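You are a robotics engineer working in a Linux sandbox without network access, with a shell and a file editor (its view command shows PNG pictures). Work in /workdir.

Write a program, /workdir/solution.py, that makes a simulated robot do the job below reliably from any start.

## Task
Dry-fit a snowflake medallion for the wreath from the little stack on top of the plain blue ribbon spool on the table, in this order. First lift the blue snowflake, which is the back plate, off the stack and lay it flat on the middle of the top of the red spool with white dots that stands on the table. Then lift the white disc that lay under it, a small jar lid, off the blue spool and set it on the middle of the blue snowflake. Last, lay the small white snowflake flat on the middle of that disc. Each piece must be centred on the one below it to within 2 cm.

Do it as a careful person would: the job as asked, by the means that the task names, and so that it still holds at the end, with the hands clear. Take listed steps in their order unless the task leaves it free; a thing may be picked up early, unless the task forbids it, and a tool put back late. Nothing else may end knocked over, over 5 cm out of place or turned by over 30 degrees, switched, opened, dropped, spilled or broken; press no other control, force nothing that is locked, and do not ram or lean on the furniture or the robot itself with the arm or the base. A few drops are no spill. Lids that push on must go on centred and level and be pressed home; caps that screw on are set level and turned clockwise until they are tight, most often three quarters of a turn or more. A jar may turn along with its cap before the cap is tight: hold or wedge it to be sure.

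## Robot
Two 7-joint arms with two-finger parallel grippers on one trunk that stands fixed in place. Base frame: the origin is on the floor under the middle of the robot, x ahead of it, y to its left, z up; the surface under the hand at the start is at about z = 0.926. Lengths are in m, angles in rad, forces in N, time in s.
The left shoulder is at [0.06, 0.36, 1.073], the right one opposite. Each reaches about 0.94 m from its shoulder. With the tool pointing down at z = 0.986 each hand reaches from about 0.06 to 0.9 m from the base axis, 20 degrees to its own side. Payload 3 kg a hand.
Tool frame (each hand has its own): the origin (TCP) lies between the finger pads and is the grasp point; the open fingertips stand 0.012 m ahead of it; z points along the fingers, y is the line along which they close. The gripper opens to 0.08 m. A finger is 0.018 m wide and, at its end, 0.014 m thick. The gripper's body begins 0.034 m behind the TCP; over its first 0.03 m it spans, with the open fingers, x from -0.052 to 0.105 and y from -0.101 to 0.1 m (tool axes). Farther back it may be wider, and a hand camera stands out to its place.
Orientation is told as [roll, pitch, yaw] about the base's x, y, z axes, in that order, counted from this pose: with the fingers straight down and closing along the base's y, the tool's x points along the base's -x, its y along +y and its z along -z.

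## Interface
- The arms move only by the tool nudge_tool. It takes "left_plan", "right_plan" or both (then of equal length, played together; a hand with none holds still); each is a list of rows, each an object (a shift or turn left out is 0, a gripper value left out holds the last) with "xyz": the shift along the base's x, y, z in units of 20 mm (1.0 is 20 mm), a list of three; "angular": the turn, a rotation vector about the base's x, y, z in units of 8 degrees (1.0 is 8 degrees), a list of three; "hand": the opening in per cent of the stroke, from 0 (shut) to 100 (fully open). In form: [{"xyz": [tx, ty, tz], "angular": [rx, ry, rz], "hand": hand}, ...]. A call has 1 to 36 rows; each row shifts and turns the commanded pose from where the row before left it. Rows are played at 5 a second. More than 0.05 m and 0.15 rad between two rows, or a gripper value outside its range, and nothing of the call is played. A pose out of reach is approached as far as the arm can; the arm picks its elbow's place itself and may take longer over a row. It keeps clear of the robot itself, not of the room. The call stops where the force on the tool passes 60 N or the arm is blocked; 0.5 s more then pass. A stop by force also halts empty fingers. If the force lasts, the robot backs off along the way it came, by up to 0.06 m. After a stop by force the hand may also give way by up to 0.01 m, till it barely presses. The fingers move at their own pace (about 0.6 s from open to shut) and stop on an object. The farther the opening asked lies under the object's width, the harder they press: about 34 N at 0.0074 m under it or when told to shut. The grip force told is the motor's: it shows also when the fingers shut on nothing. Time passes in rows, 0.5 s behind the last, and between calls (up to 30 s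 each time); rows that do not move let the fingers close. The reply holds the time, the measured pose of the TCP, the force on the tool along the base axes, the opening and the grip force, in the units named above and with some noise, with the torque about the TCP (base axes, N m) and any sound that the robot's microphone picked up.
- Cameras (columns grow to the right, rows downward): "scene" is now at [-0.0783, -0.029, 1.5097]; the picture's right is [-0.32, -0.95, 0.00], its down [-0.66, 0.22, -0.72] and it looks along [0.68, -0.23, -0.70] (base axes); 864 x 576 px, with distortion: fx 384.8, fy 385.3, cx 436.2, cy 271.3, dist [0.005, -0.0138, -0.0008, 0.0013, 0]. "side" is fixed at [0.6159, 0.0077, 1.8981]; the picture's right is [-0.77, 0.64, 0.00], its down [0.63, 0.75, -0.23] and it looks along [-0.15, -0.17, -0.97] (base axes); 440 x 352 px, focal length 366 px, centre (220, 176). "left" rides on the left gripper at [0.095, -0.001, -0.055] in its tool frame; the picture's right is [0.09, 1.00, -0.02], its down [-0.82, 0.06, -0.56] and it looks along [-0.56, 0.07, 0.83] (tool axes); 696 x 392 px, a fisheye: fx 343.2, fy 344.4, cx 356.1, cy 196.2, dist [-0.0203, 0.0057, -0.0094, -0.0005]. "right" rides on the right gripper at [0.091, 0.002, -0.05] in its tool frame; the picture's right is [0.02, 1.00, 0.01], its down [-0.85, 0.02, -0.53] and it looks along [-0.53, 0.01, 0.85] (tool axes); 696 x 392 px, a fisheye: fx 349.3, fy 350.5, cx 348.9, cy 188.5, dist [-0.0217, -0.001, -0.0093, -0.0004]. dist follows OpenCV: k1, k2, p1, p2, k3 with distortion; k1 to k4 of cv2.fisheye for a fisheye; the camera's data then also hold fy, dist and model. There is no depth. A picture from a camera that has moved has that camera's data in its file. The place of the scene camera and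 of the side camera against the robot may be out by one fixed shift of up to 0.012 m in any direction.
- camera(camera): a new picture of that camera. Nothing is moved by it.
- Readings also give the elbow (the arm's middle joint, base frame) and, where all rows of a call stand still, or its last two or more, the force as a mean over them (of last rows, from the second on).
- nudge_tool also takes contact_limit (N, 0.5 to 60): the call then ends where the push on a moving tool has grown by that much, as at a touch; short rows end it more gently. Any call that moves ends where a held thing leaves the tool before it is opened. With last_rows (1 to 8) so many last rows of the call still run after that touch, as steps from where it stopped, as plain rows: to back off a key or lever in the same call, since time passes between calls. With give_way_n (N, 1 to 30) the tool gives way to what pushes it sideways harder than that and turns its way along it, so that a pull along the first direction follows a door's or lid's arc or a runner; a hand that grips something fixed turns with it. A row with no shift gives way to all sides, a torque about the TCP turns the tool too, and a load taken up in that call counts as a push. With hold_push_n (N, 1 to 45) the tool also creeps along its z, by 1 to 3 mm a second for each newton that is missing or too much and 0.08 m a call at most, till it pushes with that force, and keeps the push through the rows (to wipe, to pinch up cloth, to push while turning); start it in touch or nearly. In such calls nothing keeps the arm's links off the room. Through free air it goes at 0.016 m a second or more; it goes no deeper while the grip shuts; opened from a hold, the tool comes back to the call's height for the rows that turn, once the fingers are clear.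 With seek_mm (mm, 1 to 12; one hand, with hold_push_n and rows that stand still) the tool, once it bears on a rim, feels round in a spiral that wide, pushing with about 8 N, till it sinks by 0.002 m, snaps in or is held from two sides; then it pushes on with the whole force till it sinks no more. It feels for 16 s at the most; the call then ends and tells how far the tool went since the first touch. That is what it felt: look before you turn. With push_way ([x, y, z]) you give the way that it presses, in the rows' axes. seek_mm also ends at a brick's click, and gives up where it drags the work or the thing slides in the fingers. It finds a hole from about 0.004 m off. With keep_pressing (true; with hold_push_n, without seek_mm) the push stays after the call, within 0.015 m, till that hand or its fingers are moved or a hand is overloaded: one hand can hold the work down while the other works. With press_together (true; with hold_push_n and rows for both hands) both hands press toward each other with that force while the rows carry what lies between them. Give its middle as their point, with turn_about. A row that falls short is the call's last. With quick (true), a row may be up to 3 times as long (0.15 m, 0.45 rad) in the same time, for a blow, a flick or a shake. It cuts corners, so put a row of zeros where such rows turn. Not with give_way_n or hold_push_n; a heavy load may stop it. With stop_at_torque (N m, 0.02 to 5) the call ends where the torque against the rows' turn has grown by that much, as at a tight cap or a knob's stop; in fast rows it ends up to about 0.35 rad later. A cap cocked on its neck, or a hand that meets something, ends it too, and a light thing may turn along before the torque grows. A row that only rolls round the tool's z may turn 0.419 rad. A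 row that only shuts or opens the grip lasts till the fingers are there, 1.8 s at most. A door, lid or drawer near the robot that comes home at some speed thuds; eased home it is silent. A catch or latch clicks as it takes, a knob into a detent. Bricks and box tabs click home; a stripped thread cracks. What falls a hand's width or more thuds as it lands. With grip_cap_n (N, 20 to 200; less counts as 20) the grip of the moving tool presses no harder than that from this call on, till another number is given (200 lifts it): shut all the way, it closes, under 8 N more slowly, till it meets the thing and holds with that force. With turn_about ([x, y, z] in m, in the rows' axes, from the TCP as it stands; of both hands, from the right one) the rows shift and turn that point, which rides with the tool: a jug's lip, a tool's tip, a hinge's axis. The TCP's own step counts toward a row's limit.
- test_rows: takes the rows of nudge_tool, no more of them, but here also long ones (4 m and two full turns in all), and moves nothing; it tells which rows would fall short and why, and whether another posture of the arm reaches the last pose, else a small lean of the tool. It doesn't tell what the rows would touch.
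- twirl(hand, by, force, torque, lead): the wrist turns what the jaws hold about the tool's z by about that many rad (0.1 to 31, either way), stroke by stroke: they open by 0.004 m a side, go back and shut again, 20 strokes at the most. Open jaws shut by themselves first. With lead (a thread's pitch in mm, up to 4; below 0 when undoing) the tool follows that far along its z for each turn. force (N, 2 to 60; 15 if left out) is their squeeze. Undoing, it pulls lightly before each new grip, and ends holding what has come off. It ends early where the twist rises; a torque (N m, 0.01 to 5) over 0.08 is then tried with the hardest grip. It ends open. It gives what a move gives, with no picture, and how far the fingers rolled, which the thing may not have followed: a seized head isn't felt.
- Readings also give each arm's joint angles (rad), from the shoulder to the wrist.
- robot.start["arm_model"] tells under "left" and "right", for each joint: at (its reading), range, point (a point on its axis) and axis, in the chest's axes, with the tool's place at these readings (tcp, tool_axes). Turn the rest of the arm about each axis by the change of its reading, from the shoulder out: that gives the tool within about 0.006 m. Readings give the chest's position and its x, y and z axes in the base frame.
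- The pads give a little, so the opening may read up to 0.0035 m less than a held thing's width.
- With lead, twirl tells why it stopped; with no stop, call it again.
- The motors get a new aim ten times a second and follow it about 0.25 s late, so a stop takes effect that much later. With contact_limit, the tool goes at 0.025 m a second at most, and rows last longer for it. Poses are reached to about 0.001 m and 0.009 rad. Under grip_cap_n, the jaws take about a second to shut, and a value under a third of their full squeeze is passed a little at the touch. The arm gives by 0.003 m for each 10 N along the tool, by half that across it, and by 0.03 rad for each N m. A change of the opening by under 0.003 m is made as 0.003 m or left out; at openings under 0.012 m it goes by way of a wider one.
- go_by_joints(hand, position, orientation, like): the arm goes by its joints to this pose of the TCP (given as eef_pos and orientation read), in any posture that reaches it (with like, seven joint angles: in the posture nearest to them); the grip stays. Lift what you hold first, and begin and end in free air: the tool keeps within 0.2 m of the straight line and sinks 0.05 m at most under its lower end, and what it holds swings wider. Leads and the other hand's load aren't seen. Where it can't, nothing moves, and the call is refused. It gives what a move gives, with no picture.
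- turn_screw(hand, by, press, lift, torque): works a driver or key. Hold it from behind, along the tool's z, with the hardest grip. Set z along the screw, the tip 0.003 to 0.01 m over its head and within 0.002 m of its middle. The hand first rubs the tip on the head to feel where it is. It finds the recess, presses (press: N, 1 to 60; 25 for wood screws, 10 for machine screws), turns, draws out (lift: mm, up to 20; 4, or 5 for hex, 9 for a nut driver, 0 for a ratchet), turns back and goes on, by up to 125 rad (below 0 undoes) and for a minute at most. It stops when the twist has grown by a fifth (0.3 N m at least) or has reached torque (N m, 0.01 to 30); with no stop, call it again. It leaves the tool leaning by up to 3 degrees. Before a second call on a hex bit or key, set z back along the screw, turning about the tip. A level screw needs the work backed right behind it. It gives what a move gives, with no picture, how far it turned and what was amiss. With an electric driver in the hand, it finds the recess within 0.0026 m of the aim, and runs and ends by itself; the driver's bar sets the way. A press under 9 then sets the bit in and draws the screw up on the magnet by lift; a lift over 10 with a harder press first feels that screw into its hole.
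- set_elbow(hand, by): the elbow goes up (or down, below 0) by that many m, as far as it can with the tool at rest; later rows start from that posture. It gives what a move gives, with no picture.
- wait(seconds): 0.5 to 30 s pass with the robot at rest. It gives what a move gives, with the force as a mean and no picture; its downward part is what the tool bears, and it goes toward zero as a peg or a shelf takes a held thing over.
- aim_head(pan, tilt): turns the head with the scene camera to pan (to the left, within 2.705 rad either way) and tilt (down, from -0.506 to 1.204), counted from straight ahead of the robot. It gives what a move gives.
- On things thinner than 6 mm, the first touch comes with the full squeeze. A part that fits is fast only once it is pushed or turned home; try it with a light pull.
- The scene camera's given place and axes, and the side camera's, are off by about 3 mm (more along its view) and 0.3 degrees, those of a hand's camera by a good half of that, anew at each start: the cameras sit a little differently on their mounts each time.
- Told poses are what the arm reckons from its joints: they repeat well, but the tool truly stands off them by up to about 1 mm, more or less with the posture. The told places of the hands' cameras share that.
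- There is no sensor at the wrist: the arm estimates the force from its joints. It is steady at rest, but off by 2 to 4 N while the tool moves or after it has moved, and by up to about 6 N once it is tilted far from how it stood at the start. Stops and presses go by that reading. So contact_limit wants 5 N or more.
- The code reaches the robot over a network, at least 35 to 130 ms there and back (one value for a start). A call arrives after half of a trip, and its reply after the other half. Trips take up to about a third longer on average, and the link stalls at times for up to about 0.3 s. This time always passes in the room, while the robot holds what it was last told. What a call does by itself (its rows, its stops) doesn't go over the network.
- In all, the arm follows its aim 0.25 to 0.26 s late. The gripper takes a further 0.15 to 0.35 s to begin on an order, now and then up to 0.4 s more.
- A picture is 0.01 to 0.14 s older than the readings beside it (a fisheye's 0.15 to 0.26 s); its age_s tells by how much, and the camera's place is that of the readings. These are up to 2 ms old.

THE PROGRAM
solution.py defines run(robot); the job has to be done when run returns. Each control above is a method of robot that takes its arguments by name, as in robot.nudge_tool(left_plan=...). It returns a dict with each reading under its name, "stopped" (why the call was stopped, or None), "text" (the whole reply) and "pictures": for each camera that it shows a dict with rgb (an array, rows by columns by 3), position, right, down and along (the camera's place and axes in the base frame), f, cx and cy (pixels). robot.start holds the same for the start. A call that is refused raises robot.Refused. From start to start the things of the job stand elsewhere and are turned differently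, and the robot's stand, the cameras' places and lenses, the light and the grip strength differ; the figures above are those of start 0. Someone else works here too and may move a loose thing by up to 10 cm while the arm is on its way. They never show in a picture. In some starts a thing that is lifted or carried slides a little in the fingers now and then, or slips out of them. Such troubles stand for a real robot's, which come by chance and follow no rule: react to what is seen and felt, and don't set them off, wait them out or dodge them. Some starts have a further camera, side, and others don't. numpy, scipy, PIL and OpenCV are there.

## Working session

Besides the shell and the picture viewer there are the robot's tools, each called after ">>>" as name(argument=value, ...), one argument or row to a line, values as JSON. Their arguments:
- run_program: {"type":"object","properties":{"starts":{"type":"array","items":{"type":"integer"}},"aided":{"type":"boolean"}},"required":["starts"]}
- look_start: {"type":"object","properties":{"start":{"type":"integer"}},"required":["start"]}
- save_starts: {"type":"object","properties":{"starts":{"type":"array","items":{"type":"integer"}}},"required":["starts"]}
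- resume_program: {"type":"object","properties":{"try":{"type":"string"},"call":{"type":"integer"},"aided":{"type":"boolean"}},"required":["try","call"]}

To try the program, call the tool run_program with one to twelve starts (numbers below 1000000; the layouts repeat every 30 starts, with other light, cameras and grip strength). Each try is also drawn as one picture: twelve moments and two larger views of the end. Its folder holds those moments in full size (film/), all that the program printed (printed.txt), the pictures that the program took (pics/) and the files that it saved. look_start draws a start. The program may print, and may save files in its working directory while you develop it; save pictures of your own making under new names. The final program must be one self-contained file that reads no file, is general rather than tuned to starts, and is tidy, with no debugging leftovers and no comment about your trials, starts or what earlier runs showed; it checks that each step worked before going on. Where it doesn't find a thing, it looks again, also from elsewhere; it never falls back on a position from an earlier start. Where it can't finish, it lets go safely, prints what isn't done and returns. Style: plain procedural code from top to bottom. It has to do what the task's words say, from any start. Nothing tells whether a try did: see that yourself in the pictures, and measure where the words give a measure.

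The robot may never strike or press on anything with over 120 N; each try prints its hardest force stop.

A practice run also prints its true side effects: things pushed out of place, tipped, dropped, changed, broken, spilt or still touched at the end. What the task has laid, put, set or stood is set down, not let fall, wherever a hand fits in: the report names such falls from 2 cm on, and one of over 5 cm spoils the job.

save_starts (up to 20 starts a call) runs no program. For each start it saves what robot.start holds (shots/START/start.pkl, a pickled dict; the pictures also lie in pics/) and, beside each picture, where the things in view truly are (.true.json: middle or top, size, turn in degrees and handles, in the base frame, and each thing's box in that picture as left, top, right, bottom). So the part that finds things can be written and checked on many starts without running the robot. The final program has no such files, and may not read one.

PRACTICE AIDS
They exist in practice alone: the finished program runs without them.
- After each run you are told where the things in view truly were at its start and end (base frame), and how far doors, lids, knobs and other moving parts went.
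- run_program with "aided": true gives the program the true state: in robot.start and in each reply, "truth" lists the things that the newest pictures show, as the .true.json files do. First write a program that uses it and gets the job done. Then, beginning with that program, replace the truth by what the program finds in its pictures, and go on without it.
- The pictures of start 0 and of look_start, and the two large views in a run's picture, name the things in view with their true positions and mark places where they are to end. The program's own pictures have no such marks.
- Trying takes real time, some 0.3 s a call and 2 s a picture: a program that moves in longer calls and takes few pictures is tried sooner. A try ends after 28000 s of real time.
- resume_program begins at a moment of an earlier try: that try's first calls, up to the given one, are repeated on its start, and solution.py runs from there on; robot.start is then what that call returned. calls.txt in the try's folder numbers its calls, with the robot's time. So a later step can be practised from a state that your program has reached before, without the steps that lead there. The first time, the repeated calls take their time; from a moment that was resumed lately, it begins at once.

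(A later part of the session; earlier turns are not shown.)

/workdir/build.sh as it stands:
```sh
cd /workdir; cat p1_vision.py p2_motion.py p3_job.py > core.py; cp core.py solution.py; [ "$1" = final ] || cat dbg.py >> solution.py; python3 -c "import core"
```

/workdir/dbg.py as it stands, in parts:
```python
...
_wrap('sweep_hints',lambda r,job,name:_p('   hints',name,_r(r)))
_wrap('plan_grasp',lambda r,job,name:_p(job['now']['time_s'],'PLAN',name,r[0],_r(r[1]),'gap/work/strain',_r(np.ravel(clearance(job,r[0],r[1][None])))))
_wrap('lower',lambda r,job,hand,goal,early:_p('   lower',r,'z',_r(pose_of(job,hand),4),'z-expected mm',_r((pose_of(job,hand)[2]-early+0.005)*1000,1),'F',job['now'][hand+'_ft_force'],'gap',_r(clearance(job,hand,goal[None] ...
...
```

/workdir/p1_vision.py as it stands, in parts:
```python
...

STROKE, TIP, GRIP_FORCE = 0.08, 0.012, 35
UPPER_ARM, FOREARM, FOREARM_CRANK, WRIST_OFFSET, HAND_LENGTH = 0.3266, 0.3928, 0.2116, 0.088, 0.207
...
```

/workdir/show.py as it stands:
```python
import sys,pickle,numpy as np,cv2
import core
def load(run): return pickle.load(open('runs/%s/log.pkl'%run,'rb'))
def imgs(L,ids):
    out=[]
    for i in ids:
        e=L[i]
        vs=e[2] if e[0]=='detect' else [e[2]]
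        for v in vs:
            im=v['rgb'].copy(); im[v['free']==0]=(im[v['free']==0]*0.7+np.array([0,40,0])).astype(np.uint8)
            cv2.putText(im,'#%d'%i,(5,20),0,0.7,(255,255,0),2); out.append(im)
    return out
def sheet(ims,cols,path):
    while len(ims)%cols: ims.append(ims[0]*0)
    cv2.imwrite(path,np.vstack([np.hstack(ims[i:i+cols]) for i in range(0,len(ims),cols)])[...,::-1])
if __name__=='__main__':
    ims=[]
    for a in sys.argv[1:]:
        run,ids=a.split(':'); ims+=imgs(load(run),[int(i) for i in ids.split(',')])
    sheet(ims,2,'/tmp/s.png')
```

```bash
cd /workdir && grep -v "elbow off" runs/036_start0/log.txt | cut -c1-175 | sed "s/'slope', \[0.0, 0.0\]//; s/gap\/work\/strain//; s/; the commanded.*//" | awk '/SHIFT red spool lid/{p=1} p' | grep -v "detect#.*red spool" | head -64
```

```text
!! SHIFT red spool lid [0.03, 0.062, 0.0]
   lower False z [0.7862, -0.0519, 1.0274, 0.443, -0.199] z-expected mm 1.2 F [-1.1, -0.4, 1.6] gap [0.078]
   shift#28 red spool held [([0.1, -0.4], 0.02), ([-18.3, -5.8], 0.12)]
  !! transfer the red spool isn't seen where it was measured
   lower True z [0.5206, -0.0004, 0.9444, -0.058, -0.204] z-expected mm -4.4 F [0.2, -0.2, 1.0] gap [0.268]
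   stays#29 True [0.6, 0.14]
315.8 detect#30 lid right aim [0.52, -0.0, 0.93] ([0.522, 0.0002, 0.938], 'r', 0.0256, 'sc', 0.99, 2, ) ERR [-0.0, 0.2, -0.5] 0.1 tilt 0
338.5 detect#34 blue snowflake right aim [0.787, -0.051, 1.005] ([0.7567, -0.1133, 1.0047], 'r', 0.0363, 'sc', 0.7, 2, ) ERR [-1.3, -0.3, -0.3] -0.2 tilt 0
343.9 detect#35 blue snowflake right aim [0.757, -0.113, 1.005] ([0.7576, -0.1127, 1.0051], 'r', 0.0361, 'sc', 0.72, 2, ) ERR [-0.4, 0.3, 0.1] -0.4 tilt 0
343.9 PLAN lid right [0.521, -0.0, 0.942, 0.698, -0.1]  [0.276, -0.011, 0.107]
   shift#37 lid  [([0.0, -0.3], 0.99), ([-0.0, -0.3], 0.99)]
   lower False z [0.5212, -0.0001, 0.942, 0.698, -0.093] z-expected mm 0.0 F [-0.5, -1.5, 0.9] gap [0.276]
   grip 0.05 33.5 z 0.942
  SOUND 368.2 heard: thud
  STOP 368.2 stopped in row 5 (right hand): the held thing left the tool
  !! travel the lid slipped out of the fingers
  !! transfer the lid slipped out of the fingers
376.1 detect#38 lid right aim [0.598, -0.038, 0.93] ([0.572, -0.0322, 0.9413], 'r', 0.0252, 'sc', 0.99, 2, ) ERR [-0.0, -0.2, -0.2] -0.3 tilt 0
382.0 detect#40 blue snowflake right aim [0.758, -0.113, 1.005] ([0.7575, -0.1128, 1.0039], 'r', 0.0363, 'sc', 0.75, 2, ) ERR [-0.5, 0.2, -1.1] -0.2 tilt 0
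382.0 PLAN lid right [0.571, -0.033, 0.945, 0.611, -0.1]  [0.242, -0.008, 0.019]
   shift#42 lid  [([-0.8, -1.0], 0.98), ([-0.8, -1.0], 0.98)]
   lower False z [0.5709, -0.0329, 0.9443, 0.614, -0.103] z-expected mm -1.0 F [0.3, -2.3, 1.6] gap [0.242]
   grip 0.05 33.5 z 0.9445
   lower False z [0.7572, -0.1133, 1.0255, 0.614, -0.101] z-expected mm 1.1 F [-0.7, -1.0, 1.9] gap [0.098]
   shift#43 red spool held [([0.2, 0.1], 0.73), ([0.2, 0.1], 0.74)]
   stays#44 True [0.6, 0.03]
425.2 detect#45 lid right aim [0.757, -0.113, 1.017] ([0.7589, -0.1122, 1.0157], 'r', 0.0255, 'sc', 0.96, 2, ) ERR [-0.1, 0.8, -2.8] 0.0 tilt 0
   hints white snowflake [[0.454, -0.314, 0.931], [0.852, 0.055, 0.931], [0.827, -0.334, 0.931]]
435.0 detect#47 white snowflake right aim [0.454, -0.314, 0.931] ([0.4576, -0.3147, 0.929], 'r', 0.0368, 'sc', 0.9, 2, ) ERR [-0.4, 0.3, -1.0] 0.3 tilt 0
!! SHIFT white snowflake False [0.022, 0.055, 0.0]
435.0 PLAN white snowflake right [0.479, -0.26, 0.934, -0.965, 0.0]  [0.082, -0.019, 0.126]
   shift#48 white snowflake  [([0.1, 2.3], 0.04), ([-16.6, -4.9], 0.08)]
  !! transfer the white snowflake isn't seen where it was measured
453.1 detect#49 white snowflake right aim [0.479, -0.26, 0.929] ([0.4566, -0.3148, 0.9302], 'r', 0.0365, 'sc', 0.89, 2, ) ERR [-1.4, 0.2, 0.2] 0.0 tilt 0
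459.7 detect#50 white snowflake right aim [0.457, -0.315, 0.93] ([0.4568, -0.3146, 0.9304], 'r', 0.0364, 'sc', 0.89, 2, ) ERR [-1.2, 0.4, 0.4] -0.1 tilt 0
466.6 detect#52 lid right aim [0.759, -0.112, 1.016] ([0.7583, -0.1126, 1.0179], 'r', 0.0253, 'sc', 0.92, 2, ) ERR [-0.7, 0.4, -0.6] -0.2 tilt 0
466.6 PLAN white snowflake right [0.457, -0.315, 0.935, -0.965, 0.0]  [0.062, -0.018, 0.137]
   shift#54 white snowflake  [([0.2, -0.2], 0.89), ([0.1, -0.2], 0.89)]
   lower True z [0.4569, -0.3142, 0.938, -0.965, -0.002] z-expected mm -0.0 F [0.3, -2.0, 2.3] gap [0.059]
   lower True z [0.4565, -0.3154, 0.938, -0.965, 0.0] z-expected mm -0.0 F [0.4, -1.8, 1.5] gap [0.059]
   grip 0.0571 33.6 z 0.9382
!! SHIFT red spool white snowflake [0.022, 0.041, 0.0]
   lower False z [0.7802, -0.0715, 1.0357, 0.262, -0.098] z-expected mm 1.2 F [-1.2, -2.0, 0.9] gap [0.089]
   shift#55 red spool held [([1.6, 3.4], 0.08), ([-18.9, -18.9], 0.16)]
  !! transfer the red spool isn't seen where it was measured
  STOP 499.4 stopped in row 7 (right hand): the held thing left the tool
  !! travel the white snowflake slipped out of the fingers
  !! put_aside the white snowflake slipped out of the fingers
508.7 detect#56 white snowflake right aim [0.669, -0.042, 0.93] None
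514.1 detect#57 white snowflake right aim [0.669, -0.042, 0.93] None
531.2 detect#58 white snowflake left aim [0.669, -0.042, 0.93] None
536.9 detect#59 white snowflake left aim [0.669, -0.152, 0.93] None
544.2 detect#60 white snowflake left aim [0.669, 0.068, 0.93] None
552.6 detect#61 white snowflake left aim [0.559, -0.042, 0.93] None
569.4 detect#62 white snowflake right aim [0.779, -0.042, 0.93] ([0.9122, 0.0178, 0.9353], 'r', 0.0365, 'sc', 0.78, 1, 'slope', [0.13, 0.02]) ERR [0.2, -0.2, 0.3] 0.0 tilt 5
569.4 detect#63 white snowflake right aim [0.912, 0.018, 0.935] None
599.6 survey table 0.9303 [('red spool', [0.757, -0.113, 1.001], 0.89), ('blue spool', [0.678, 0.075, 1.003], 0.68), ('blue snowflake', [0.78, -0.072, 1.004], 0.75), ('lid', [
   hints white snowflake [[0.78, -0.33, 0.931], [0.832, -0.333, 0.931], [0.579, 0.12, 0.931]]
619.3 detect#65 white snowflake right aim [0.78, -0.33, 0.931] None
625.1 detect#66 white snowflake right aim [0.832, -0.333, 0.931] None
633.4 detect#67 white snowflake right aim [0.579, 0.12, 0.931] None
  !! transfer the white snowflake is nowhere to be seen
642.2 detect#68 white snowflake right aim [0.669, -0.042, 0.93] None
647.7 detect#69 white snowflake right aim [0.669, -0.042, 0.93] None
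```

```bash
cd /workdir && sed -i 's/^STROKE, TIP, GRIP_FORCE = 0.08, 0.012, 35/STROKE, TIP, GRIP_FORCE = 0.08, 0.012, 20/' p1_vision.py && bash build.sh && grep -n "GRIP_FORCE =" solution.py
```

```text
22:STROKE, TIP, GRIP_FORCE = 0.08, 0.012, 20
```

>>> run_program(
  starts=[40,41,42,43,44,45,46,47,48,49],
  aided=true,
)

```text
start 40: the program ran to its end; ended at 225 s after 117 calls; force stops 0; side effects: none; picture: runs/037_start40/film.png
truly, at the start (base frame, m): blue snowflake ornament middle [0.631, -0.072, 0.812], turned -92.0 degrees; spare dotted ribbon spool middle [0.635, -0.276, 0.831], turned -143.0 degrees; white jar lid middle [0.632, -0.06, 0.805], turned -94.0 degrees; white snowflake ornament middle [0.348, -0.065, 0.799], turned -174.0 degrees; spare plain ribbon spool middle [0.637, 0.01, 0.831], turned -94.0 degrees; wire clip middle [0.771, 0.361, 0.811], turned -108.0 degrees; wire clip jaw middle [0.764, 0.361, 0.807], turned to -0.0 degrees (shut 0.0, open 30.0); wire clip middle [0.766, 0.38, 0.804], turned 69.0 degrees; wire clip jaw middle [0.774, 0.381, 0.804], turned to -0.0 degrees (shut 0.0, open 30.0); left mouse button middle [0.727, 0.432, 0.821], slid to -0.0 (shut 0.0, open 0.001); cutting mat middle [0.848, 0.091, 0.798], turned -94.0 degrees; scroll wheel middle [0.721, 0.445, 0.818], turned to 0.0 degrees (shut 0.0, open 360.0); right mouse button middle [0.725, 0.458, 0.821], slid to -0.0 (shut 0.0, open 0.001); wire clip middle [0.788, 0.397, 0.804], turned 72.0 degrees; wire clip jaw middle [0.796, 0.398, 0.804], turned to -0.0 degrees (shut 0.0, open 30.0); wire clip middle [0.806, 0.383, 0.804], turned 64.0 degrees
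truly, at the end (base frame, m): blue snowflake ornament middle [0.637, -0.275, 0.865], turned -91.0 degrees; spare dotted ribbon spool middle [0.639, -0.277, 0.831], turned -143.0 degrees; white jar lid middle [0.637, -0.274, 0.872], turned -94.0 degrees; white snowflake ornament middle [0.636, -0.274, 0.88], turned -174.0 degrees
truly, parts that move: wire clip jaw turns from 0 (shut) to 30 (open) degrees: -0 at the start, -0 to -0 on the way, -0 at the end; wire clip jaw turns from 0 (shut) to 30 (open) degrees: -0 at the start, -0 to -0 on the way, -0 at the end; left mouse button slides from 0 (shut) to 1 (open) mm: -0 at the start, -0 to -0 on the way, -0 at the end; scroll wheel turns from 0 (shut) to 360 (open) degrees: 0 at the start, 0 to 0 on the way, 0 at the end; right mouse button slides from 0 (shut) to 1 (open) mm: -0 at the start, -0 to -0 on the way, -0 at the end; wire clip jaw turns from 0 (shut) to 30 (open) degrees: -0 at the start, -0 to -0 on the way, -0 at the end; wire clip jaw turns from 0 (shut) to 30 (open) degrees: -0 at the start, -0 to -0 on the way, -0 at the end
The medallion is stacked.

start 41: the program ran to its end; ended at 233 s after 131 calls; force stops 0; side effects: none; picture: runs/037_start41/film.png
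truly, at the start (base frame, m): blue snowflake ornament middle [0.655, 0.103, 0.838], turned -83.0 degrees; spare dotted ribbon spool middle [0.638, -0.02, 0.857], turned -101.0 degrees; white jar lid middle [0.654, 0.114, 0.83], turned -84.0 degrees; white snowflake ornament middle [0.545, -0.107, 0.825], turned 26.0 degrees; spare plain ribbon spool middle [0.647, 0.185, 0.857], turned -84.0 degrees; glue bottle middle [0.475, -0.317, 0.906], turned -25.0 degrees; red hat mesh square middle [0.741, -0.281, 0.849], its own corners [[0.611, -0.257, 0.883], [0.622, -0.333, 0.898], [0.871, -0.301, 0.9], [0.859, -0.219, 0.884]], 54% lying open; mesh square middle [0.796, -0.444, 0.849], its own corners [[0.664, -0.429, 0.883], [0.681, -0.504, 0.898], [0.927, -0.455, 0.9], [0.909, -0.374, 0.884]], 54% lying open; cutting mat middle [0.847, 0.3, 0.824], turned -84.0 degrees; zip tie middle [0.879, 0.213, 0.851]; zip tie head end middle [0.887, 0.219, 0.843]; zip tie middle [0.887, 0.168, 0.851]; red mesh roll middle [1.046, -0.308, 0.954], turned -121.0 degrees; zip tie middle [0.91, 0.234, 0.851]; wire clip middle [0.725, 0.561, 0.837], turned -98.0 degrees; wire clip jaw middle [0.718, 0.559, 0.832], turned to -0.0 degrees (shut 0.0, open 30.0)
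truly, at the end (base frame, m): blue snowflake ornament middle [0.639, -0.021, 0.892], turned -83.0 degrees; spare dotted ribbon spool middle [0.638, -0.02, 0.857], turned -101.0 degrees; white jar lid middle [0.639, -0.02, 0.899], turned -84.0 degrees; white snowflake ornament middle [0.639, -0.02, 0.907], turned 26.0 degrees
truly, parts that move: wire clip jaw turns from 0 (shut) to 30 (open) degrees: -0 at the start, -0 to -0 on the way, -0 at the end
Trying again: the white snowflake slipped out of the fingers
The medallion is stacked.

start 42: the program ran to its end; ended at 210 s after 116 calls; force stops 0; side effects: none; picture: runs/037_start42/film.png
truly, at the start (base frame, m): blue snowflake ornament middle [0.692, 0.08, 0.823], turned -77.0 degrees; spare dotted ribbon spool middle [0.671, 0.012, 0.841], turned -16.0 degrees; white jar lid middle [0.689, 0.099, 0.815], turned -85.0 degrees; white snowflake ornament middle [0.426, -0.125, 0.809], turned 126.0 degrees; funnel middle [0.549, -0.305, 0.865], turned -28.0 degrees; glue bottle middle [0.534, 0.204, 0.89], turned -32.0 degrees; red hat mesh square middle [0.768, -0.288, 0.833], its own corners [[0.641, -0.262, 0.867], [0.651, -0.336, 0.881], [0.895, -0.31, 0.883], [0.884, -0.229, 0.868]], 54% lying open; spare plain ribbon spool middle [0.683, 0.169, 0.841], turned -85.0 degrees; mesh square middle [0.819, -0.448, 0.833], its own corners [[0.691, -0.431, 0.867], [0.706, -0.505, 0.881], [0.947, -0.461, 0.883], [0.931, -0.381, 0.868]], 54% lying open; mesh petal middle [0.924, 0.014, 0.832], its own corners [[0.92, 0.088, 0.828], [0.919, -0.056, 0.837], [0.928, -0.056, 0.842], [0.927, 0.088, 0.828]], 61% lying open; mesh petal middle [0.956, -0.028, 0.835], its own corners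 [[0.941, 0.03, 0.837], [0.959, -0.099, 0.836], [0.972, -0.098, 0.842], [0.953, 0.031, 0.844]], 62% lying open; mesh petal middle [0.996, -0.068, 0.823], its own corners [[0.969, -0.009, 0.829], [1.015, -0.143, 0.825], [1.028, -0.139, 0.827], [0.981, -0.006, 0.832]], 66% lying open; cutting mat middle [0.881, 0.279, 0.809], turned -85.0 degrees
truly, at the end (base frame, m): blue snowflake ornament middle [0.671, 0.017, 0.875], turned -84.0 degrees; spare dotted ribbon spool middle [0.671, 0.012, 0.841], turned -16.0 degrees; white jar lid middle [0.674, 0.015, 0.883], turned -86.0 degrees; white snowflake ornament middle [0.673, 0.015, 0.89], turned 126.0 degrees
The medallion is stacked.

start 43: the program ran to its end; ended at 237 s after 113 calls; force stops 0; side effects: none; picture: runs/037_start43/film.png
truly, at the start (base frame, m): blue snowflake ornament middle [0.7, 0.145, 0.918], turned -90.0 degrees; spare dotted ribbon spool middle [0.788, -0.11, 0.871], turned 54.0 degrees; white jar lid middle [0.7, 0.145, 0.91], turned -90.0 degrees; white snowflake ornament middle [0.55, -0.059, 0.839], turned 174.0 degrees; red hat mesh square middle [0.749, -0.331, 0.863], its own corners [[0.621, -0.294, 0.897], [0.625, -0.371, 0.912], [0.877, -0.364, 0.914], [0.873, -0.281, 0.898]], 54% lying open; funnel middle [0.511, 0.871, 0.897], turned 16.0 degrees; mesh square middle [0.789, -0.5, 0.863], its own corners [[0.658, -0.472, 0.897], [0.667, -0.549, 0.912], [0.919, -0.524, 0.914], [0.909, -0.441, 0.898]], 54% lying open; mesh petal middle [0.934, -0.034, 0.862], its own corners [[0.936, 0.042, 0.857], [0.923, -0.106, 0.867], [0.933, -0.107, 0.872], [0.943, 0.041, 0.858]], 61% lying open; spare plain ribbon spool middle [0.7, 0.145, 0.871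], turned -90.0 degrees; mesh petal middle [0.963, -0.08, 0.865], its own corners [[0.953, -0.02, 0.867], [0.96, -0.154, 0.866], [0.974, -0.153, 0.872], [0.966, -0.02, 0.874]], 62% lying open; mesh petal middle [1.002, -0.125, 0.853], its own corners [[0.978, -0.063, 0.859], [1.015, -0.204, 0.854], [1.028, -0.201, 0.857], [0.991, -0.06, 0.862]], 66% lying open
truly, at the end (base frame, m): blue snowflake ornament middle [0.788, -0.11, 0.906], turned -120.0 degrees; spare dotted ribbon spool middle [0.788, -0.11, 0.871], turned 54.0 degrees; white jar lid middle [0.788, -0.11, 0.914], turned -90.0 degrees; white snowflake ornament middle [0.788, -0.11, 0.921], turned 174.0 degrees; red mesh roll middle [0.558, 0.275, 0.968], turned 58.0 degrees
The medallion is stacked.

start 44: the program ran to its end; ended at 203 s after 111 calls; force stops 0; side effects: none; picture: runs/037_start44/film.png
truly, at the start (base frame, m): blue snowflake ornament middle [0.719, 0.111, 0.916], turned -91.0 degrees; spare dotted ribbon spool middle [0.73, -0.027, 0.87], turned 7.0 degrees; white jar lid middle [0.719, 0.111, 0.908], turned -91.0 degrees; white snowflake ornament middle [0.468, 0.008, 0.837], turned 116.0 degrees; red hat mesh square middle [0.763, -0.368, 0.861], its own corners [[0.635, -0.329, 0.896], [0.638, -0.407, 0.911], [0.891, -0.402, 0.913], [0.888, -0.318, 0.897]], 54% lying open; spare plain ribbon spool middle [0.719, 0.111, 0.87], turned -91.0 degrees; wire clip jaw middle [0.831, 0.479, 0.845], turned to -0.0 degrees (shut 0.0, open 30.0); left mouse button middle [0.789, 0.551, 0.859], slid to -0.0 (shut 0.0, open 0.001); wire clip middle [0.838, 0.48, 0.849], turned -104.0 degrees; wire clip middle [0.832, 0.499, 0.842], turned 72.0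 degrees; right mouse button middle [0.787, 0.577, 0.859], slid to -0.0 (shut 0.0, open 0.001)
truly, at the end (base frame, m): blue snowflake ornament middle [0.731, -0.027, 0.905], turned -91.0 degrees; spare dotted ribbon spool middle [0.73, -0.027, 0.87], turned 7.0 degrees; white jar lid middle [0.732, -0.027, 0.912], turned -90.0 degrees; white snowflake ornament middle [0.732, -0.026, 0.92], turned 117.0 degrees
truly, parts that move: wire clip jaw turns from 0 (shut) to 30 (open) degrees: -0 at the start, -0 to -0 on the way, -0 at the end; left mouse button slides from 0 (shut) to 1 (open) mm: -0 at the start, -0 to -0 on the way, -0 at the end; right mouse button slides from 0 (shut) to 1 (open) mm: -0 at the start, -0 to -0 on the way, -0 at the end
The medallion is stacked.

start 45: the program ran to its end; ended at 1132 s after 635 calls; force stops 0; side effects: none; picture: runs/037_start45/film.png
truly, at the start (base frame, m): blue snowflake ornament middle [0.694, 0.051, 0.836], turned -87.0 degrees; spare dotted ribbon spool middle [0.666, -0.152, 0.83], turned -138.0 degrees; white jar lid middle [0.694, 0.049, 0.804], turned -87.0 degrees; white snowflake ornament middle [0.541, -0.177, 0.798], turned -94.0 degrees; spare plain ribbon spool middle [0.69, 0.119, 0.83], turned -87.0 degrees; red hat mesh square middle [0.759, -0.338, 0.822], its own corners [[0.634, -0.308, 0.855], [0.641, -0.383, 0.869], [0.884, -0.364, 0.872], [0.877, -0.284, 0.856]], 54% lying open; mesh square middle [0.805, -0.499, 0.822], its own corners [[0.678, -0.478, 0.855], [0.69, -0.552, 0.869], [0.931, -0.516, 0.872], [0.918, -0.437, 0.856]], 54% lying open; cutting mat middle [0.891, 0.221, 0.797], turned -87.0 degrees; wire clip jaw middle [0.778, 0.478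, 0.806], turned to -0.0 degrees (shut 0.0, open 30.0); wire clip middle [0.785, 0.48, 0.81], turned -101.0 degrees; zip tie middle [0.918, 0.135, 0.824]
truly, at the end (base frame, m): blue snowflake ornament middle [0.664, -0.154, 0.864], turned -101.0 degrees; spare dotted ribbon spool middle [0.666, -0.152, 0.83], turned -138.0 degrees; white jar lid middle [0.692, 0.048, 0.804], turned -89.0 degrees; white snowflake ornament middle [0.541, -0.177, 0.798], turned -94.0 degrees
truly, parts that move: wire clip jaw turns from 0 (shut) to 30 (open) degrees: -0 at the start, -0 to -0 on the way, -0 at the end; wire clip jaw turns from 0 (shut) to 30 (open) degrees: -0 at the start, -0 to -0 on the way, -0 at the end; wire clip jaw turns from 0 (shut) to 30 (open) degrees: -0 at the start, -0 to -0 on the way, -0 at the end; left mouse button slides from 0 (shut) to 1 (open) mm: -0 at the start, -0 to -0 on the way, -0 at the end; scroll wheel turns from 0 (shut) to 360 (open) degrees: 0 at the start, 0 to 0 on the way, 0 at the end; right mouse button slides from 0 (shut) to 1 (open) mm: -0 at the start, -0 to -0 on the way, -0 at the end; wire clip jaw turns from 0 (shut) to 30 (open) degrees: -0 at the start, -0 to -0 on the way, -0 at the end
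Trying again: the blue snowflake is nowhere to be seen
Trying again: the blue snowflake is nowhere to be seen
Trying again: the blue snowflake isn't seen where it was measured
Trying again: the blue snowflake is nowhere to be seen
Trying again: the blue snowflake isn't seen where it was measured
Trying again: the blue snowflake is nowhere to be seen
Trying again: the blue snowflake is nowhere to be seen
Trying again: the blue snowflake is nowhere to be seen
Trying again: the blue snowflake is nowhere to be seen
Trying again: the blue snowflake is nowhere to be seen
Trying again: the fingers didn't close on the blue snowflake
Not done: lid, white snowflake not in place.

start 46: the program ran to its end; ended at 207 s after 111 calls; force stops 0; side effects: none; picture: runs/037_start46/film.png
truly, at the start (base frame, m): blue snowflake ornament middle [0.659, 0.1, 1.05], turned -86.0 degrees; spare dotted ribbon spool middle [0.675, -0.059, 0.997], turned -74.0 degrees; white jar lid middle [0.659, 0.1, 1.041], turned -86.0 degrees; white snowflake ornament middle [0.365, -0.107, 0.959], turned -88.0 degrees; spare plain ribbon spool middle [0.659, 0.1, 0.997], turned -86.0 degrees; red hat mesh square middle [0.751, -0.421, 0.986], its own corners [[0.607, -0.39, 1.024], [0.617, -0.476, 1.04], [0.895, -0.447, 1.043], [0.884, -0.355, 1.025]], 54% lying open; mesh petal middle [0.931, -0.079, 0.985], its own corners [[0.928, 0.005, 0.98], [0.925, -0.158, 0.99], [0.935, -0.159, 0.996], [0.935, 0.005, 0.98]], 61% lying open; mesh petal middle [0.967, -0.127, 0.988], its own corners [[0.951, -0.061, 0.991], [0.97, -0.208, 0.989], [0.985, -0.207, 0.996], [0.965, -0.06, 0.998]], 62% lying open
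truly, at the end (base frame, m): blue snowflake ornament middle [0.675, -0.059, 1.036], turned -86.0 degrees; spare dotted ribbon spool middle [0.675, -0.059, 0.997], turned -74.0 degrees; white jar lid middle [0.674, -0.062, 1.045], turned -85.0 degrees; white snowflake ornament middle [0.674, -0.062, 1.054], turned -88.0 degrees
truly, parts that move: left mouse button slides from 0 (shut) to 1 (open) mm: -0 at the start, -0 to -0 on the way, -0 at the end; scroll wheel turns from 0 (shut) to 360 (open) degrees: 0 at the start, 0 to 0 on the way, 0 at the end; right mouse button slides from 0 (shut) to 1 (open) mm: -0 at the start, -0 to -0 on the way, -0 at the end
The medallion is stacked.

start 47: the program ran to its end; ended at 196 s after 110 calls; force stops 0; side effects: none; picture: runs/037_start47/film.png
truly, at the start (base frame, m): blue snowflake ornament middle [0.688, 0.087, 0.919], turned -95.0 degrees; spare dotted ribbon spool middle [0.677, -0.084, 0.872], turned -112.0 degrees; white jar lid middle [0.688, 0.087, 0.912], turned -95.0 degrees; white snowflake ornament middle [0.497, -0.093, 0.839], turned 64.0 degrees; glue bottle middle [0.547, 0.177, 0.923], turned -175.0 degrees; spare plain ribbon spool middle [0.688, 0.087, 0.872], turned -95.0 degrees; red hat mesh square middle [0.695, -0.388, 0.863], its own corners [[0.571, -0.34, 0.897], [0.568, -0.417, 0.912], [0.819, -0.432, 0.914], [0.822, -0.349, 0.898]], 54% lying open; wire clip middle [0.835, 0.442, 0.851], turned -109.0 degrees; wire clip jaw middle [0.828, 0.441, 0.847], turned to -0.0 degrees (shut 0.0, open 30.0); cutting mat middle [0.907, 0.164, 0.838], turned -95.0 degrees; wire clip middle [0.83, 0.461, 0.844], turned 68.0 degrees; left mouse button middle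 [0.792, 0.516, 0.862], slid to -0.0 (shut 0.0, open 0.001); wire clip jaw middle [0.838, 0.462, 0.844], turned to -0.0 degrees (shut 0.0, open 30.0); zip tie middle [0.922, 0.071, 0.865]; scroll wheel middle [0.787, 0.529, 0.859], turned to 0.0 degrees (shut 0.0, open 360.0); right mouse button middle [0.792, 0.542, 0.862], slid to -0.0 (shut 0.0, open 0.001)
truly, at the end (base frame, m): blue snowflake ornament middle [0.677, -0.084, 0.908], turned -95.0 degrees; spare dotted ribbon spool middle [0.677, -0.084, 0.872], turned -112.0 degrees; white jar lid middle [0.677, -0.083, 0.916], turned -94.0 degrees; white snowflake ornament middle [0.678, -0.082, 0.923], turned 63.0 degrees
truly, parts that move: wire clip jaw turns from 0 (shut) to 30 (open) degrees: -0 at the start, -0 to -0 on the way, -0 at the end; left mouse button slides from 0 (shut) to 1 (open) mm: -0 at the start, -0 to -0 on the way, -0 at the end; wire clip jaw turns from 0 (shut) to 30 (open) degrees: -0 at the start, -0 to -0 on the way, -0 at the end; scroll wheel turns from 0 (shut) to 360 (open) degrees: 0 at the start, 0 to 0 on the way, 0 at the end; right mouse button slides from 0 (shut) to 1 (open) mm: -0 at the start, -0 to -0 on the way, -0 at the end
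The medallion is stacked.

start 48: the program ran to its end; ended at 1287 s after 719 calls; force stops 0; side effects: none; picture: runs/037_start48/film.png
truly, at the start (base frame, m): blue snowflake ornament middle [0.729, 0.048, 0.855], turned -85.0 degrees; spare dotted ribbon spool middle [0.701, -0.031, 0.849], turned -83.0 degrees; white jar lid middle [0.729, 0.047, 0.822], turned -85.0 degrees; white snowflake ornament middle [0.516, 0.007, 0.817], turned 156.0 degrees; spare plain ribbon spool middle [0.723, 0.117, 0.849], turned -85.0 degrees; red hat mesh square middle [0.81, -0.348, 0.841], its own corners [[0.68, -0.322, 0.875], [0.69, -0.398, 0.889], [0.939, -0.371, 0.892], [0.928, -0.288, 0.876]], 54% lying open; wire clip jaw middle [0.799, 0.488, 0.824], turned to -0.0 degrees (shut 0.0, open 30.0); wire clip middle [0.806, 0.49, 0.829], turned -99.0 degrees; left mouse button middle [0.752, 0.555, 0.839], slid to -0.0 (shut 0.0, open 0.001); wire clip middle [0.799, 0.508, 0.822], turned 78.0 degrees; scroll wheel middle [0.745, 0.567, 0.837], turned to 0.0 degrees (shut 0.0, open 360.0); wire clip jaw middle [0.807, 0.51, 0.822], turned to -0.0 degrees (shut 0.0, open 30.0); cutting mat middle [0.924, 0.229, 0.816], turned -85.0 degrees
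truly, at the end (base frame, m): blue snowflake ornament middle [0.729, 0.048, 0.855], turned -85.0 degrees; spare dotted ribbon spool middle [0.701, -0.031, 0.849], turned -83.0 degrees; white jar lid middle [0.729, 0.047, 0.822], turned -85.0 degrees; white snowflake ornament middle [0.516, 0.007, 0.817], turned 156.0 degrees
truly, parts that move: wire clip jaw turns from 0 (shut) to 30 (open) degrees: -0 at the start, -0 to -0 on the way, -0 at the end; left mouse button slides from 0 (shut) to 1 (open) mm: -0 at the start, -0 to -0 on the way, -0 at the end; scroll wheel turns from 0 (shut) to 360 (open) degrees: 0 at the start, 0 to 0 on the way, 0 at the end; wire clip jaw turns from 0 (shut) to 30 (open) degrees: -0 at the start, -0 to -0 on the way, -0 at the end; wire clip jaw turns from 0 (shut) to 30 (open) degrees: -0 at the start, -0 to -0 on the way, -0 at the end
Trying again: the blue snowflake is nowhere to be seen
Trying again: the blue snowflake is nowhere to be seen
Trying again: the blue snowflake is nowhere to be seen
Trying again: the blue snowflake is nowhere to be seen
Trying again: the blue snowflake is nowhere to be seen
Trying again: the blue snowflake is nowhere to be seen
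Trying again: the blue snowflake is nowhere to be seen
Trying again: the blue snowflake is nowhere to be seen
Trying again: the blue snowflake is nowhere to be seen
Trying again: the blue snowflake is nowhere to be seen
Trying again: the blue snowflake is nowhere to be seen
Trying again: the blue snowflake is nowhere to be seen
Not done: blue snowflake, lid, white snowflake not in place.

start 49: the program ran to its end; ended at 207 s after 111 calls; force stops 0; side effects: none; picture: runs/037_start49/film.png
truly, at the start (base frame, m): blue snowflake ornament middle [0.704, 0.051, 1.035], turned -91.0 degrees; spare dotted ribbon spool middle [0.696, -0.262, 0.982], turned -30.0 degrees; white jar lid middle [0.704, 0.051, 1.026], turned -91.0 degrees; white snowflake ornament middle [0.421, 0.0, 0.944], turned 168.0 degrees; glue bottle middle [0.539, 0.193, 1.038], turned 161.0 degrees; red hat mesh square middle [0.749, -0.475, 0.971], its own corners [[0.608, -0.431, 1.009], [0.611, -0.518, 1.025], [0.89, -0.514, 1.028], [0.886, -0.421, 1.01]], 54% lying open; spare plain ribbon spool middle [0.704, 0.051, 0.982], turned -91.0 degrees; wire clip jaw middle [0.83, 0.455, 0.953], turned to -0.0 degrees (shut 0.0, open 30.0); wire clip middle [0.838, 0.457, 0.957], turned -103.0 degrees; left mouse button middle [0.784, 0.535, 0.97], slid to -0.0 (shut 0.0, open 0.001); wire clip middle [0.831, 0.478, 0.95], turned 72.0 degrees; wire clip jaw middle [0.84, 0.479, 0.95], turned to -0.0 degrees (shut 0.0, open 30.0); scroll wheel middle [0.778, 0.549, 0.967], turned to 0.0 degrees (shut 0.0, open 360.0); right mouse button middle [0.782, 0.564, 0.97], slid to -0.0 (shut 0.0, open 0.001); wire clip middle [0.855, 0.498, 0.95], turned 75.0 degrees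; wire clip jaw middle [0.864, 0.499, 0.95], turned to -0.0 degrees (shut 0.0, open 30.0)
truly, at the end (base frame, m): blue snowflake ornament middle [0.697, -0.26, 1.021], turned -91.0 degrees; spare dotted ribbon spool middle [0.696, -0.262, 0.982], turned -30.0 degrees; white jar lid middle [0.698, -0.261, 1.03], turned -91.0 degrees; white snowflake ornament middle [0.697, -0.261, 1.039], turned 168.0 degrees
truly, parts that move: wire clip jaw turns from 0 (shut) to 30 (open) degrees: -0 at the start, -0 to -0 on the way, -0 at the end; left mouse button slides from 0 (shut) to 1 (open) mm: -0 at the start, -0 to -0 on the way, -0 at the end; wire clip jaw turns from 0 (shut) to 30 (open) degrees: -0 at the start, -0 to -0 on the way, -0 at the end; scroll wheel turns from 0 (shut) to 360 (open) degrees: 0 at the start, 0 to 0 on the way, 0 at the end; right mouse button slides from 0 (shut) to 1 (open) mm: -0 at the start, -0 to -0 on the way, -0 at the end; wire clip jaw turns from 0 (shut) to 30 (open) degrees: -0 at the start, -0 to -0 on the way, -0 at the end
The medallion is stacked.
```

```bash
cd /workdir && for s in 45 48; do grep -v "elbow off" runs/037_start$s/log.txt | cut -c1-190 | sed -n 4,14p; done; python3 - <<'E'
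import pickle
for s in (45,48):
    L=pickle.load(open('runs/037_start%d/log.pkl'%s,'rb'))
    for n in ("blue snowflake ornament","white jar lid"): print({k:v for k,v in L[3][-1][n].items() if k!='box'})
E
python3 show.py 037_start45:2 037_start48:1,2
```

```text
54.2 detect#1 red spool left aim [0.665, -0.153, 0.866] ([0.6672, -0.152, 0.8636], 'r', 0.0466, 'sc', 0.9, 2, 'slope', [0.0, 0.0]) ERR [1.2, -0.0, 2.1] 0.1 tilt 0
59.1 detect#2 blue spool left aim [0.69, 0.117, 0.866] ([0.6914, 0.1188, 0.8622], 'r', 0.0468, 'sc', 0.75, 2, 'slope', [0.0, 0.0]) ERR [1.4, -0.2, 0.7] 0.3 tilt 0
59.1 detect#3 blue snowflake left aim [0.691, 0.119, 0.862] None
   hints blue snowflake []
69.7 detect#4 blue snowflake left aim [0.691, 0.119, 0.862] None
84.8 detect#5 blue snowflake right aim [0.691, 0.009, 0.802] None
102.0 detect#6 blue snowflake right aim [0.691, 0.229, 0.802] None
111.4 detect#7 blue snowflake right aim [0.581, 0.119, 0.802] None
121.5 detect#8 blue snowflake right aim [0.801, 0.119, 0.802] None
153.0 survey table 0.8026 [('red spool', [0.667, -0.152, 0.864], 0.9), ('blue spool', [0.691, 0.119, 0.862], 0.75)]
   hints blue snowflake []
55.4 detect#1 red spool left aim [0.695, -0.031, 0.889] ([0.6996, -0.0314, 0.8818], 'r', 0.0472, 'sc', 0.73, 2, 'slope', [0.0, 0.0]) ERR [-1.4, -0.4, 0.3] -0.3 tilt 0
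60.1 detect#2 blue spool left aim [0.72, 0.117, 0.883] ([0.7217, 0.1163, 0.8811], 'r', 0.0474, 'sc', 0.69, 2, 'slope', [0.0, 0.0]) ERR [-1.3, -0.7, -0.4] -0.1 tilt 0
60.1 detect#3 blue snowflake left aim [0.722, 0.116, 0.881] None
   hints blue snowflake []
70.8 detect#4 blue snowflake left aim [0.722, 0.116, 0.881] None
85.7 detect#5 blue snowflake right aim [0.722, 0.006, 0.819] None
96.3 detect#6 blue snowflake right aim [0.722, 0.226, 0.819] None
106.4 detect#7 blue snowflake right aim [0.612, 0.116, 0.819] None
124.1 detect#8 blue snowflake left aim [0.832, 0.116, 0.819] None
153.9 survey table 0.8199 [('red spool', [0.7, -0.031, 0.882], 0.73), ('blue spool', [0.722, 0.116, 0.881], 0.69)]
   hints blue snowflake []
{'name': 'blue snowflake ornament', 'centre': [0.694, 0.051, 0.836], 'size': [0.063, 0.055, 0.004], 'yaw': -87.0, 'tilt': 52, 'foot_top_z': [0.81, 0.862]}
{'name': 'white jar lid', 'centre': [0.694, 0.049, 0.804], 'size': [0.044, 0.044, 0.011], 'yaw': -87.0, 'tilt': 0, 'foot_top_z': [0.798, 0.81]}
{'name': 'blue snowflake ornament', 'centre': [0.729, 0.048, 0.855], 'size': [0.065, 0.056, 0.004], 'yaw': -85.0, 'tilt': 52, 'foot_top_z': [0.828, 0.882]}
{'name': 'white jar lid', 'centre': [0.729, 0.047, 0.822], 'size': [0.045, 0.045, 0.011], 'yaw': -85.0, 'tilt': 0, 'foot_top_z': [0.817, 0.828]}
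```

View /tmp/s.png

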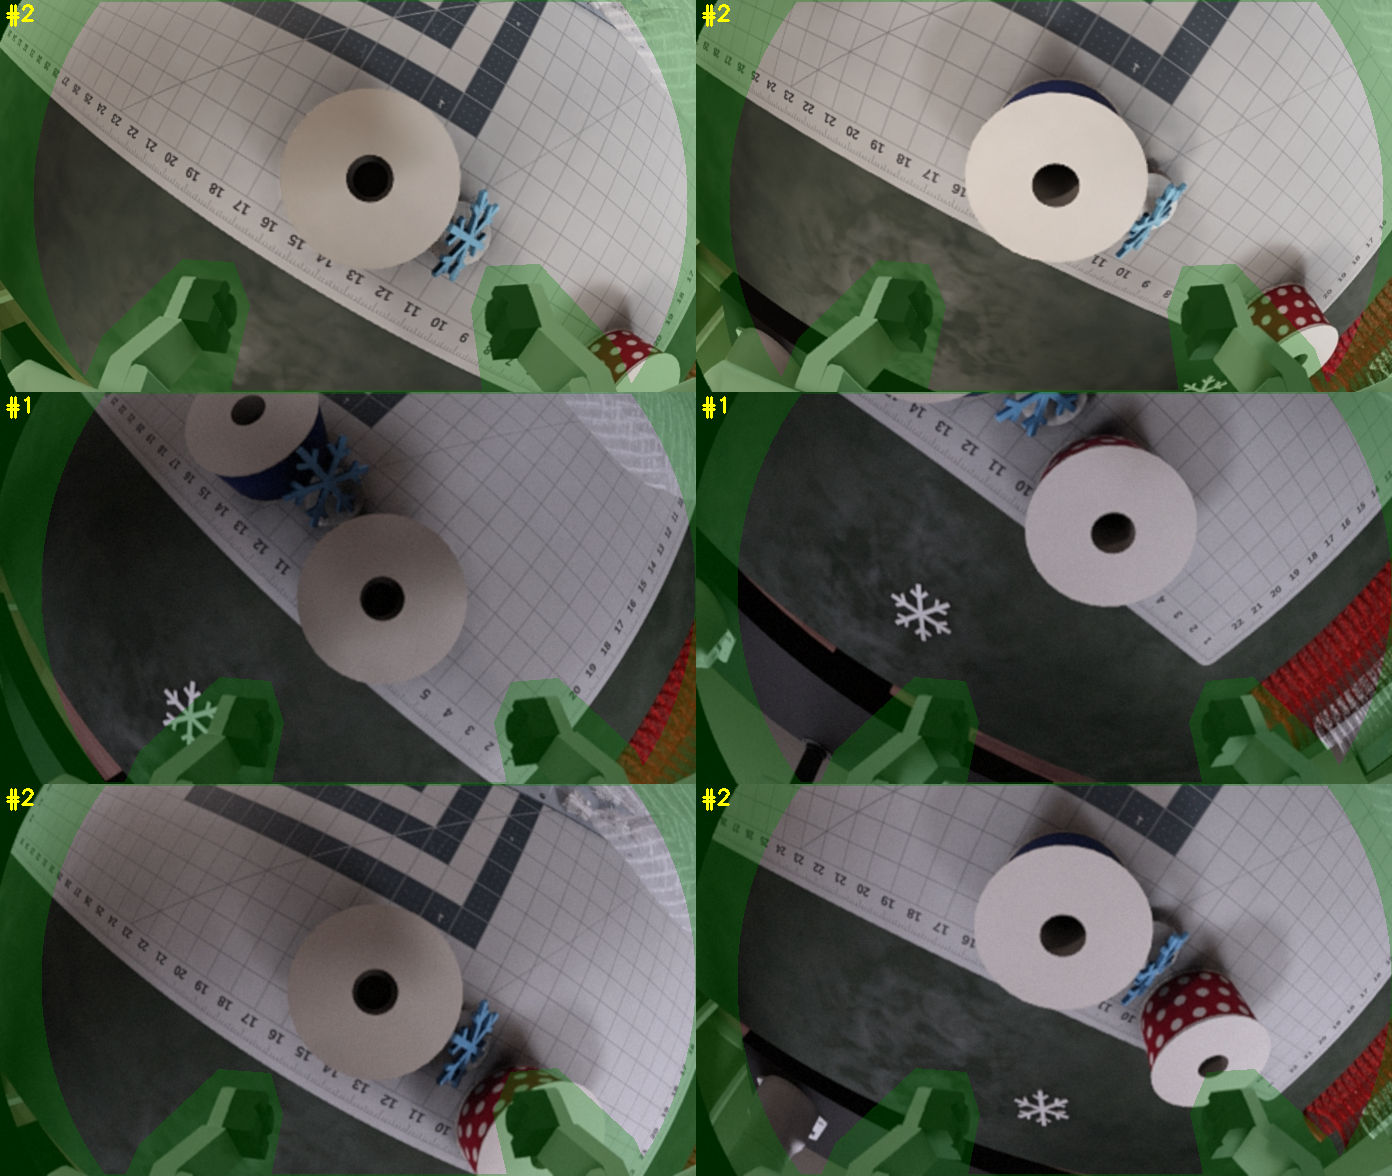

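>>> save_starts(
  starts=[63,70,71,72,75,78,80,86,93,100,101,102,105,108,110,116,50,56,123,130],
)

```text
shots/63: start.pkl, pics/000_scene.true.json, pics/000_right.true.json, pics/000_left.true.json, pics/000_side.true.json
shots/70: start.pkl, pics/000_scene.true.json, pics/000_right.true.json, pics/000_left.true.json, pics/000_side.true.json
shots/71: start.pkl, pics/000_scene.true.json, pics/000_right.true.json, pics/000_left.true.json, pics/000_side.true.json
shots/72: start.pkl, pics/000_scene.true.json, pics/000_right.true.json, pics/000_left.true.json, pics/000_side.true.json
shots/75: start.pkl, pics/000_scene.true.json, pics/000_right.true.json, pics/000_left.true.json, pics/000_side.true.json
shots/78: start.pkl, pics/000_scene.true.json, pics/000_right.true.json, pics/000_left.true.json, pics/000_side.true.json
shots/80: start.pkl, pics/000_scene.true.json, pics/000_right.true.json, pics/000_left.true.json, pics/000_side.true.json
shots/86: start.pkl, pics/000_scene.true.json, pics/000_right.true.json, pics/000_left.true.json, pics/000_side.true.json
shots/93: start.pkl, pics/000_scene.true.json, pics/000_right.true.json, pics/000_left.true.json, pics/000_side.true.json
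shots/100: start.pkl, pics/000_scene.true.json, pics/000_right.true.json, pics/000_left.true.json, pics/000_side.true.json
shots/101: start.pkl, pics/000_scene.true.json, pics/000_right.true.json, pics/000_left.true.json, pics/000_side.true.json
shots/102: start.pkl, pics/000_scene.true.json, pics/000_right.true.json, pics/000_left.true.json, pics/000_side.true.json
shots/105: start.pkl, pics/000_scene.true.json, pics/000_right.true.json, pics/000_left.true.json, pics/000_side.true.json
shots/108: start.pkl, pics/000_scene.true.json, pics/000_right.true.json, pics/000_left.true.json, pics/000_side.true.json
shots/110: start.pkl, pics/000_scene.true.json, pics/000_right.true.json, pics/000_left.true.json, pics/000_side.true.json
shots/116: start.pkl, pics/000_scene.true.json, pics/000_right.true.json, pics/000_left.true.json, pics/000_side.true.json
shots/50: start.pkl, pics/000_scene.true.json, pics/000_right.true.json, pics/000_left.true.json, pics/000_side.true.json
shots/56: start.pkl, pics/000_scene.true.json, pics/000_right.true.json, pics/000_left.true.json, pics/000_side.true.json
shots/123: start.pkl, pics/000_scene.true.json, pics/000_right.true.json, pics/000_left.true.json, pics/000_side.true.json
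shots/130: start.pkl, pics/000_scene.true.json, pics/000_right.true.json, pics/000_left.true.json, pics/000_side.true.json
```

>>> save_starts(
  starts=[131,132,135,138,140,146,153,160,161,162,165,168,170,176,183,190,191,192,195,198],
)

```text
shots/131: start.pkl, pics/000_scene.true.json, pics/000_right.true.json, pics/000_left.true.json, pics/000_side.true.json
shots/132: start.pkl, pics/000_scene.true.json, pics/000_right.true.json, pics/000_left.true.json, pics/000_side.true.json
shots/135: start.pkl, pics/000_scene.true.json, pics/000_right.true.json, pics/000_left.true.json, pics/000_side.true.json
shots/138: start.pkl, pics/000_scene.true.json, pics/000_right.true.json, pics/000_left.true.json, pics/000_side.true.json
shots/140: start.pkl, pics/000_scene.true.json, pics/000_right.true.json, pics/000_left.true.json, pics/000_side.true.json
shots/146: start.pkl, pics/000_scene.true.json, pics/000_right.true.json, pics/000_left.true.json, pics/000_side.true.json
shots/153: start.pkl, pics/000_scene.true.json, pics/000_right.true.json, pics/000_left.true.json, pics/000_side.true.json
shots/160: start.pkl, pics/000_scene.true.json, pics/000_right.true.json, pics/000_left.true.json, pics/000_side.true.json
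shots/161: start.pkl, pics/000_scene.true.json, pics/000_right.true.json, pics/000_left.true.json, pics/000_side.true.json
shots/162: start.pkl, pics/000_scene.true.json, pics/000_right.true.json, pics/000_left.true.json, pics/000_side.true.json
shots/165: start.pkl, pics/000_scene.true.json, pics/000_right.true.json, pics/000_left.true.json, pics/000_side.true.json
shots/168: start.pkl, pics/000_scene.true.json, pics/000_right.true.json, pics/000_left.true.json, pics/000_side.true.json
shots/170: start.pkl, pics/000_scene.true.json, pics/000_right.true.json, pics/000_left.true.json, pics/000_side.true.json
shots/176: start.pkl, pics/000_scene.true.json, pics/000_right.true.json, pics/000_left.true.json, pics/000_side.true.json
shots/183: start.pkl, pics/000_scene.true.json, pics/000_right.true.json, pics/000_left.true.json, pics/000_side.true.json
shots/190: start.pkl, pics/000_scene.true.json, pics/000_right.true.json, pics/000_left.true.json, pics/000_side.true.json
shots/191: start.pkl, pics/000_scene.true.json, pics/000_right.true.json, pics/000_left.true.json, pics/000_side.true.json
shots/192: start.pkl, pics/000_scene.true.json, pics/000_right.true.json, pics/000_left.true.json, pics/000_side.true.json
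shots/195: start.pkl, pics/000_scene.true.json, pics/000_right.true.json, pics/000_left.true.json, pics/000_side.true.json
shots/198: start.pkl, pics/000_scene.true.json, pics/000_right.true.json, pics/000_left.true.json, pics/000_side.true.json
```

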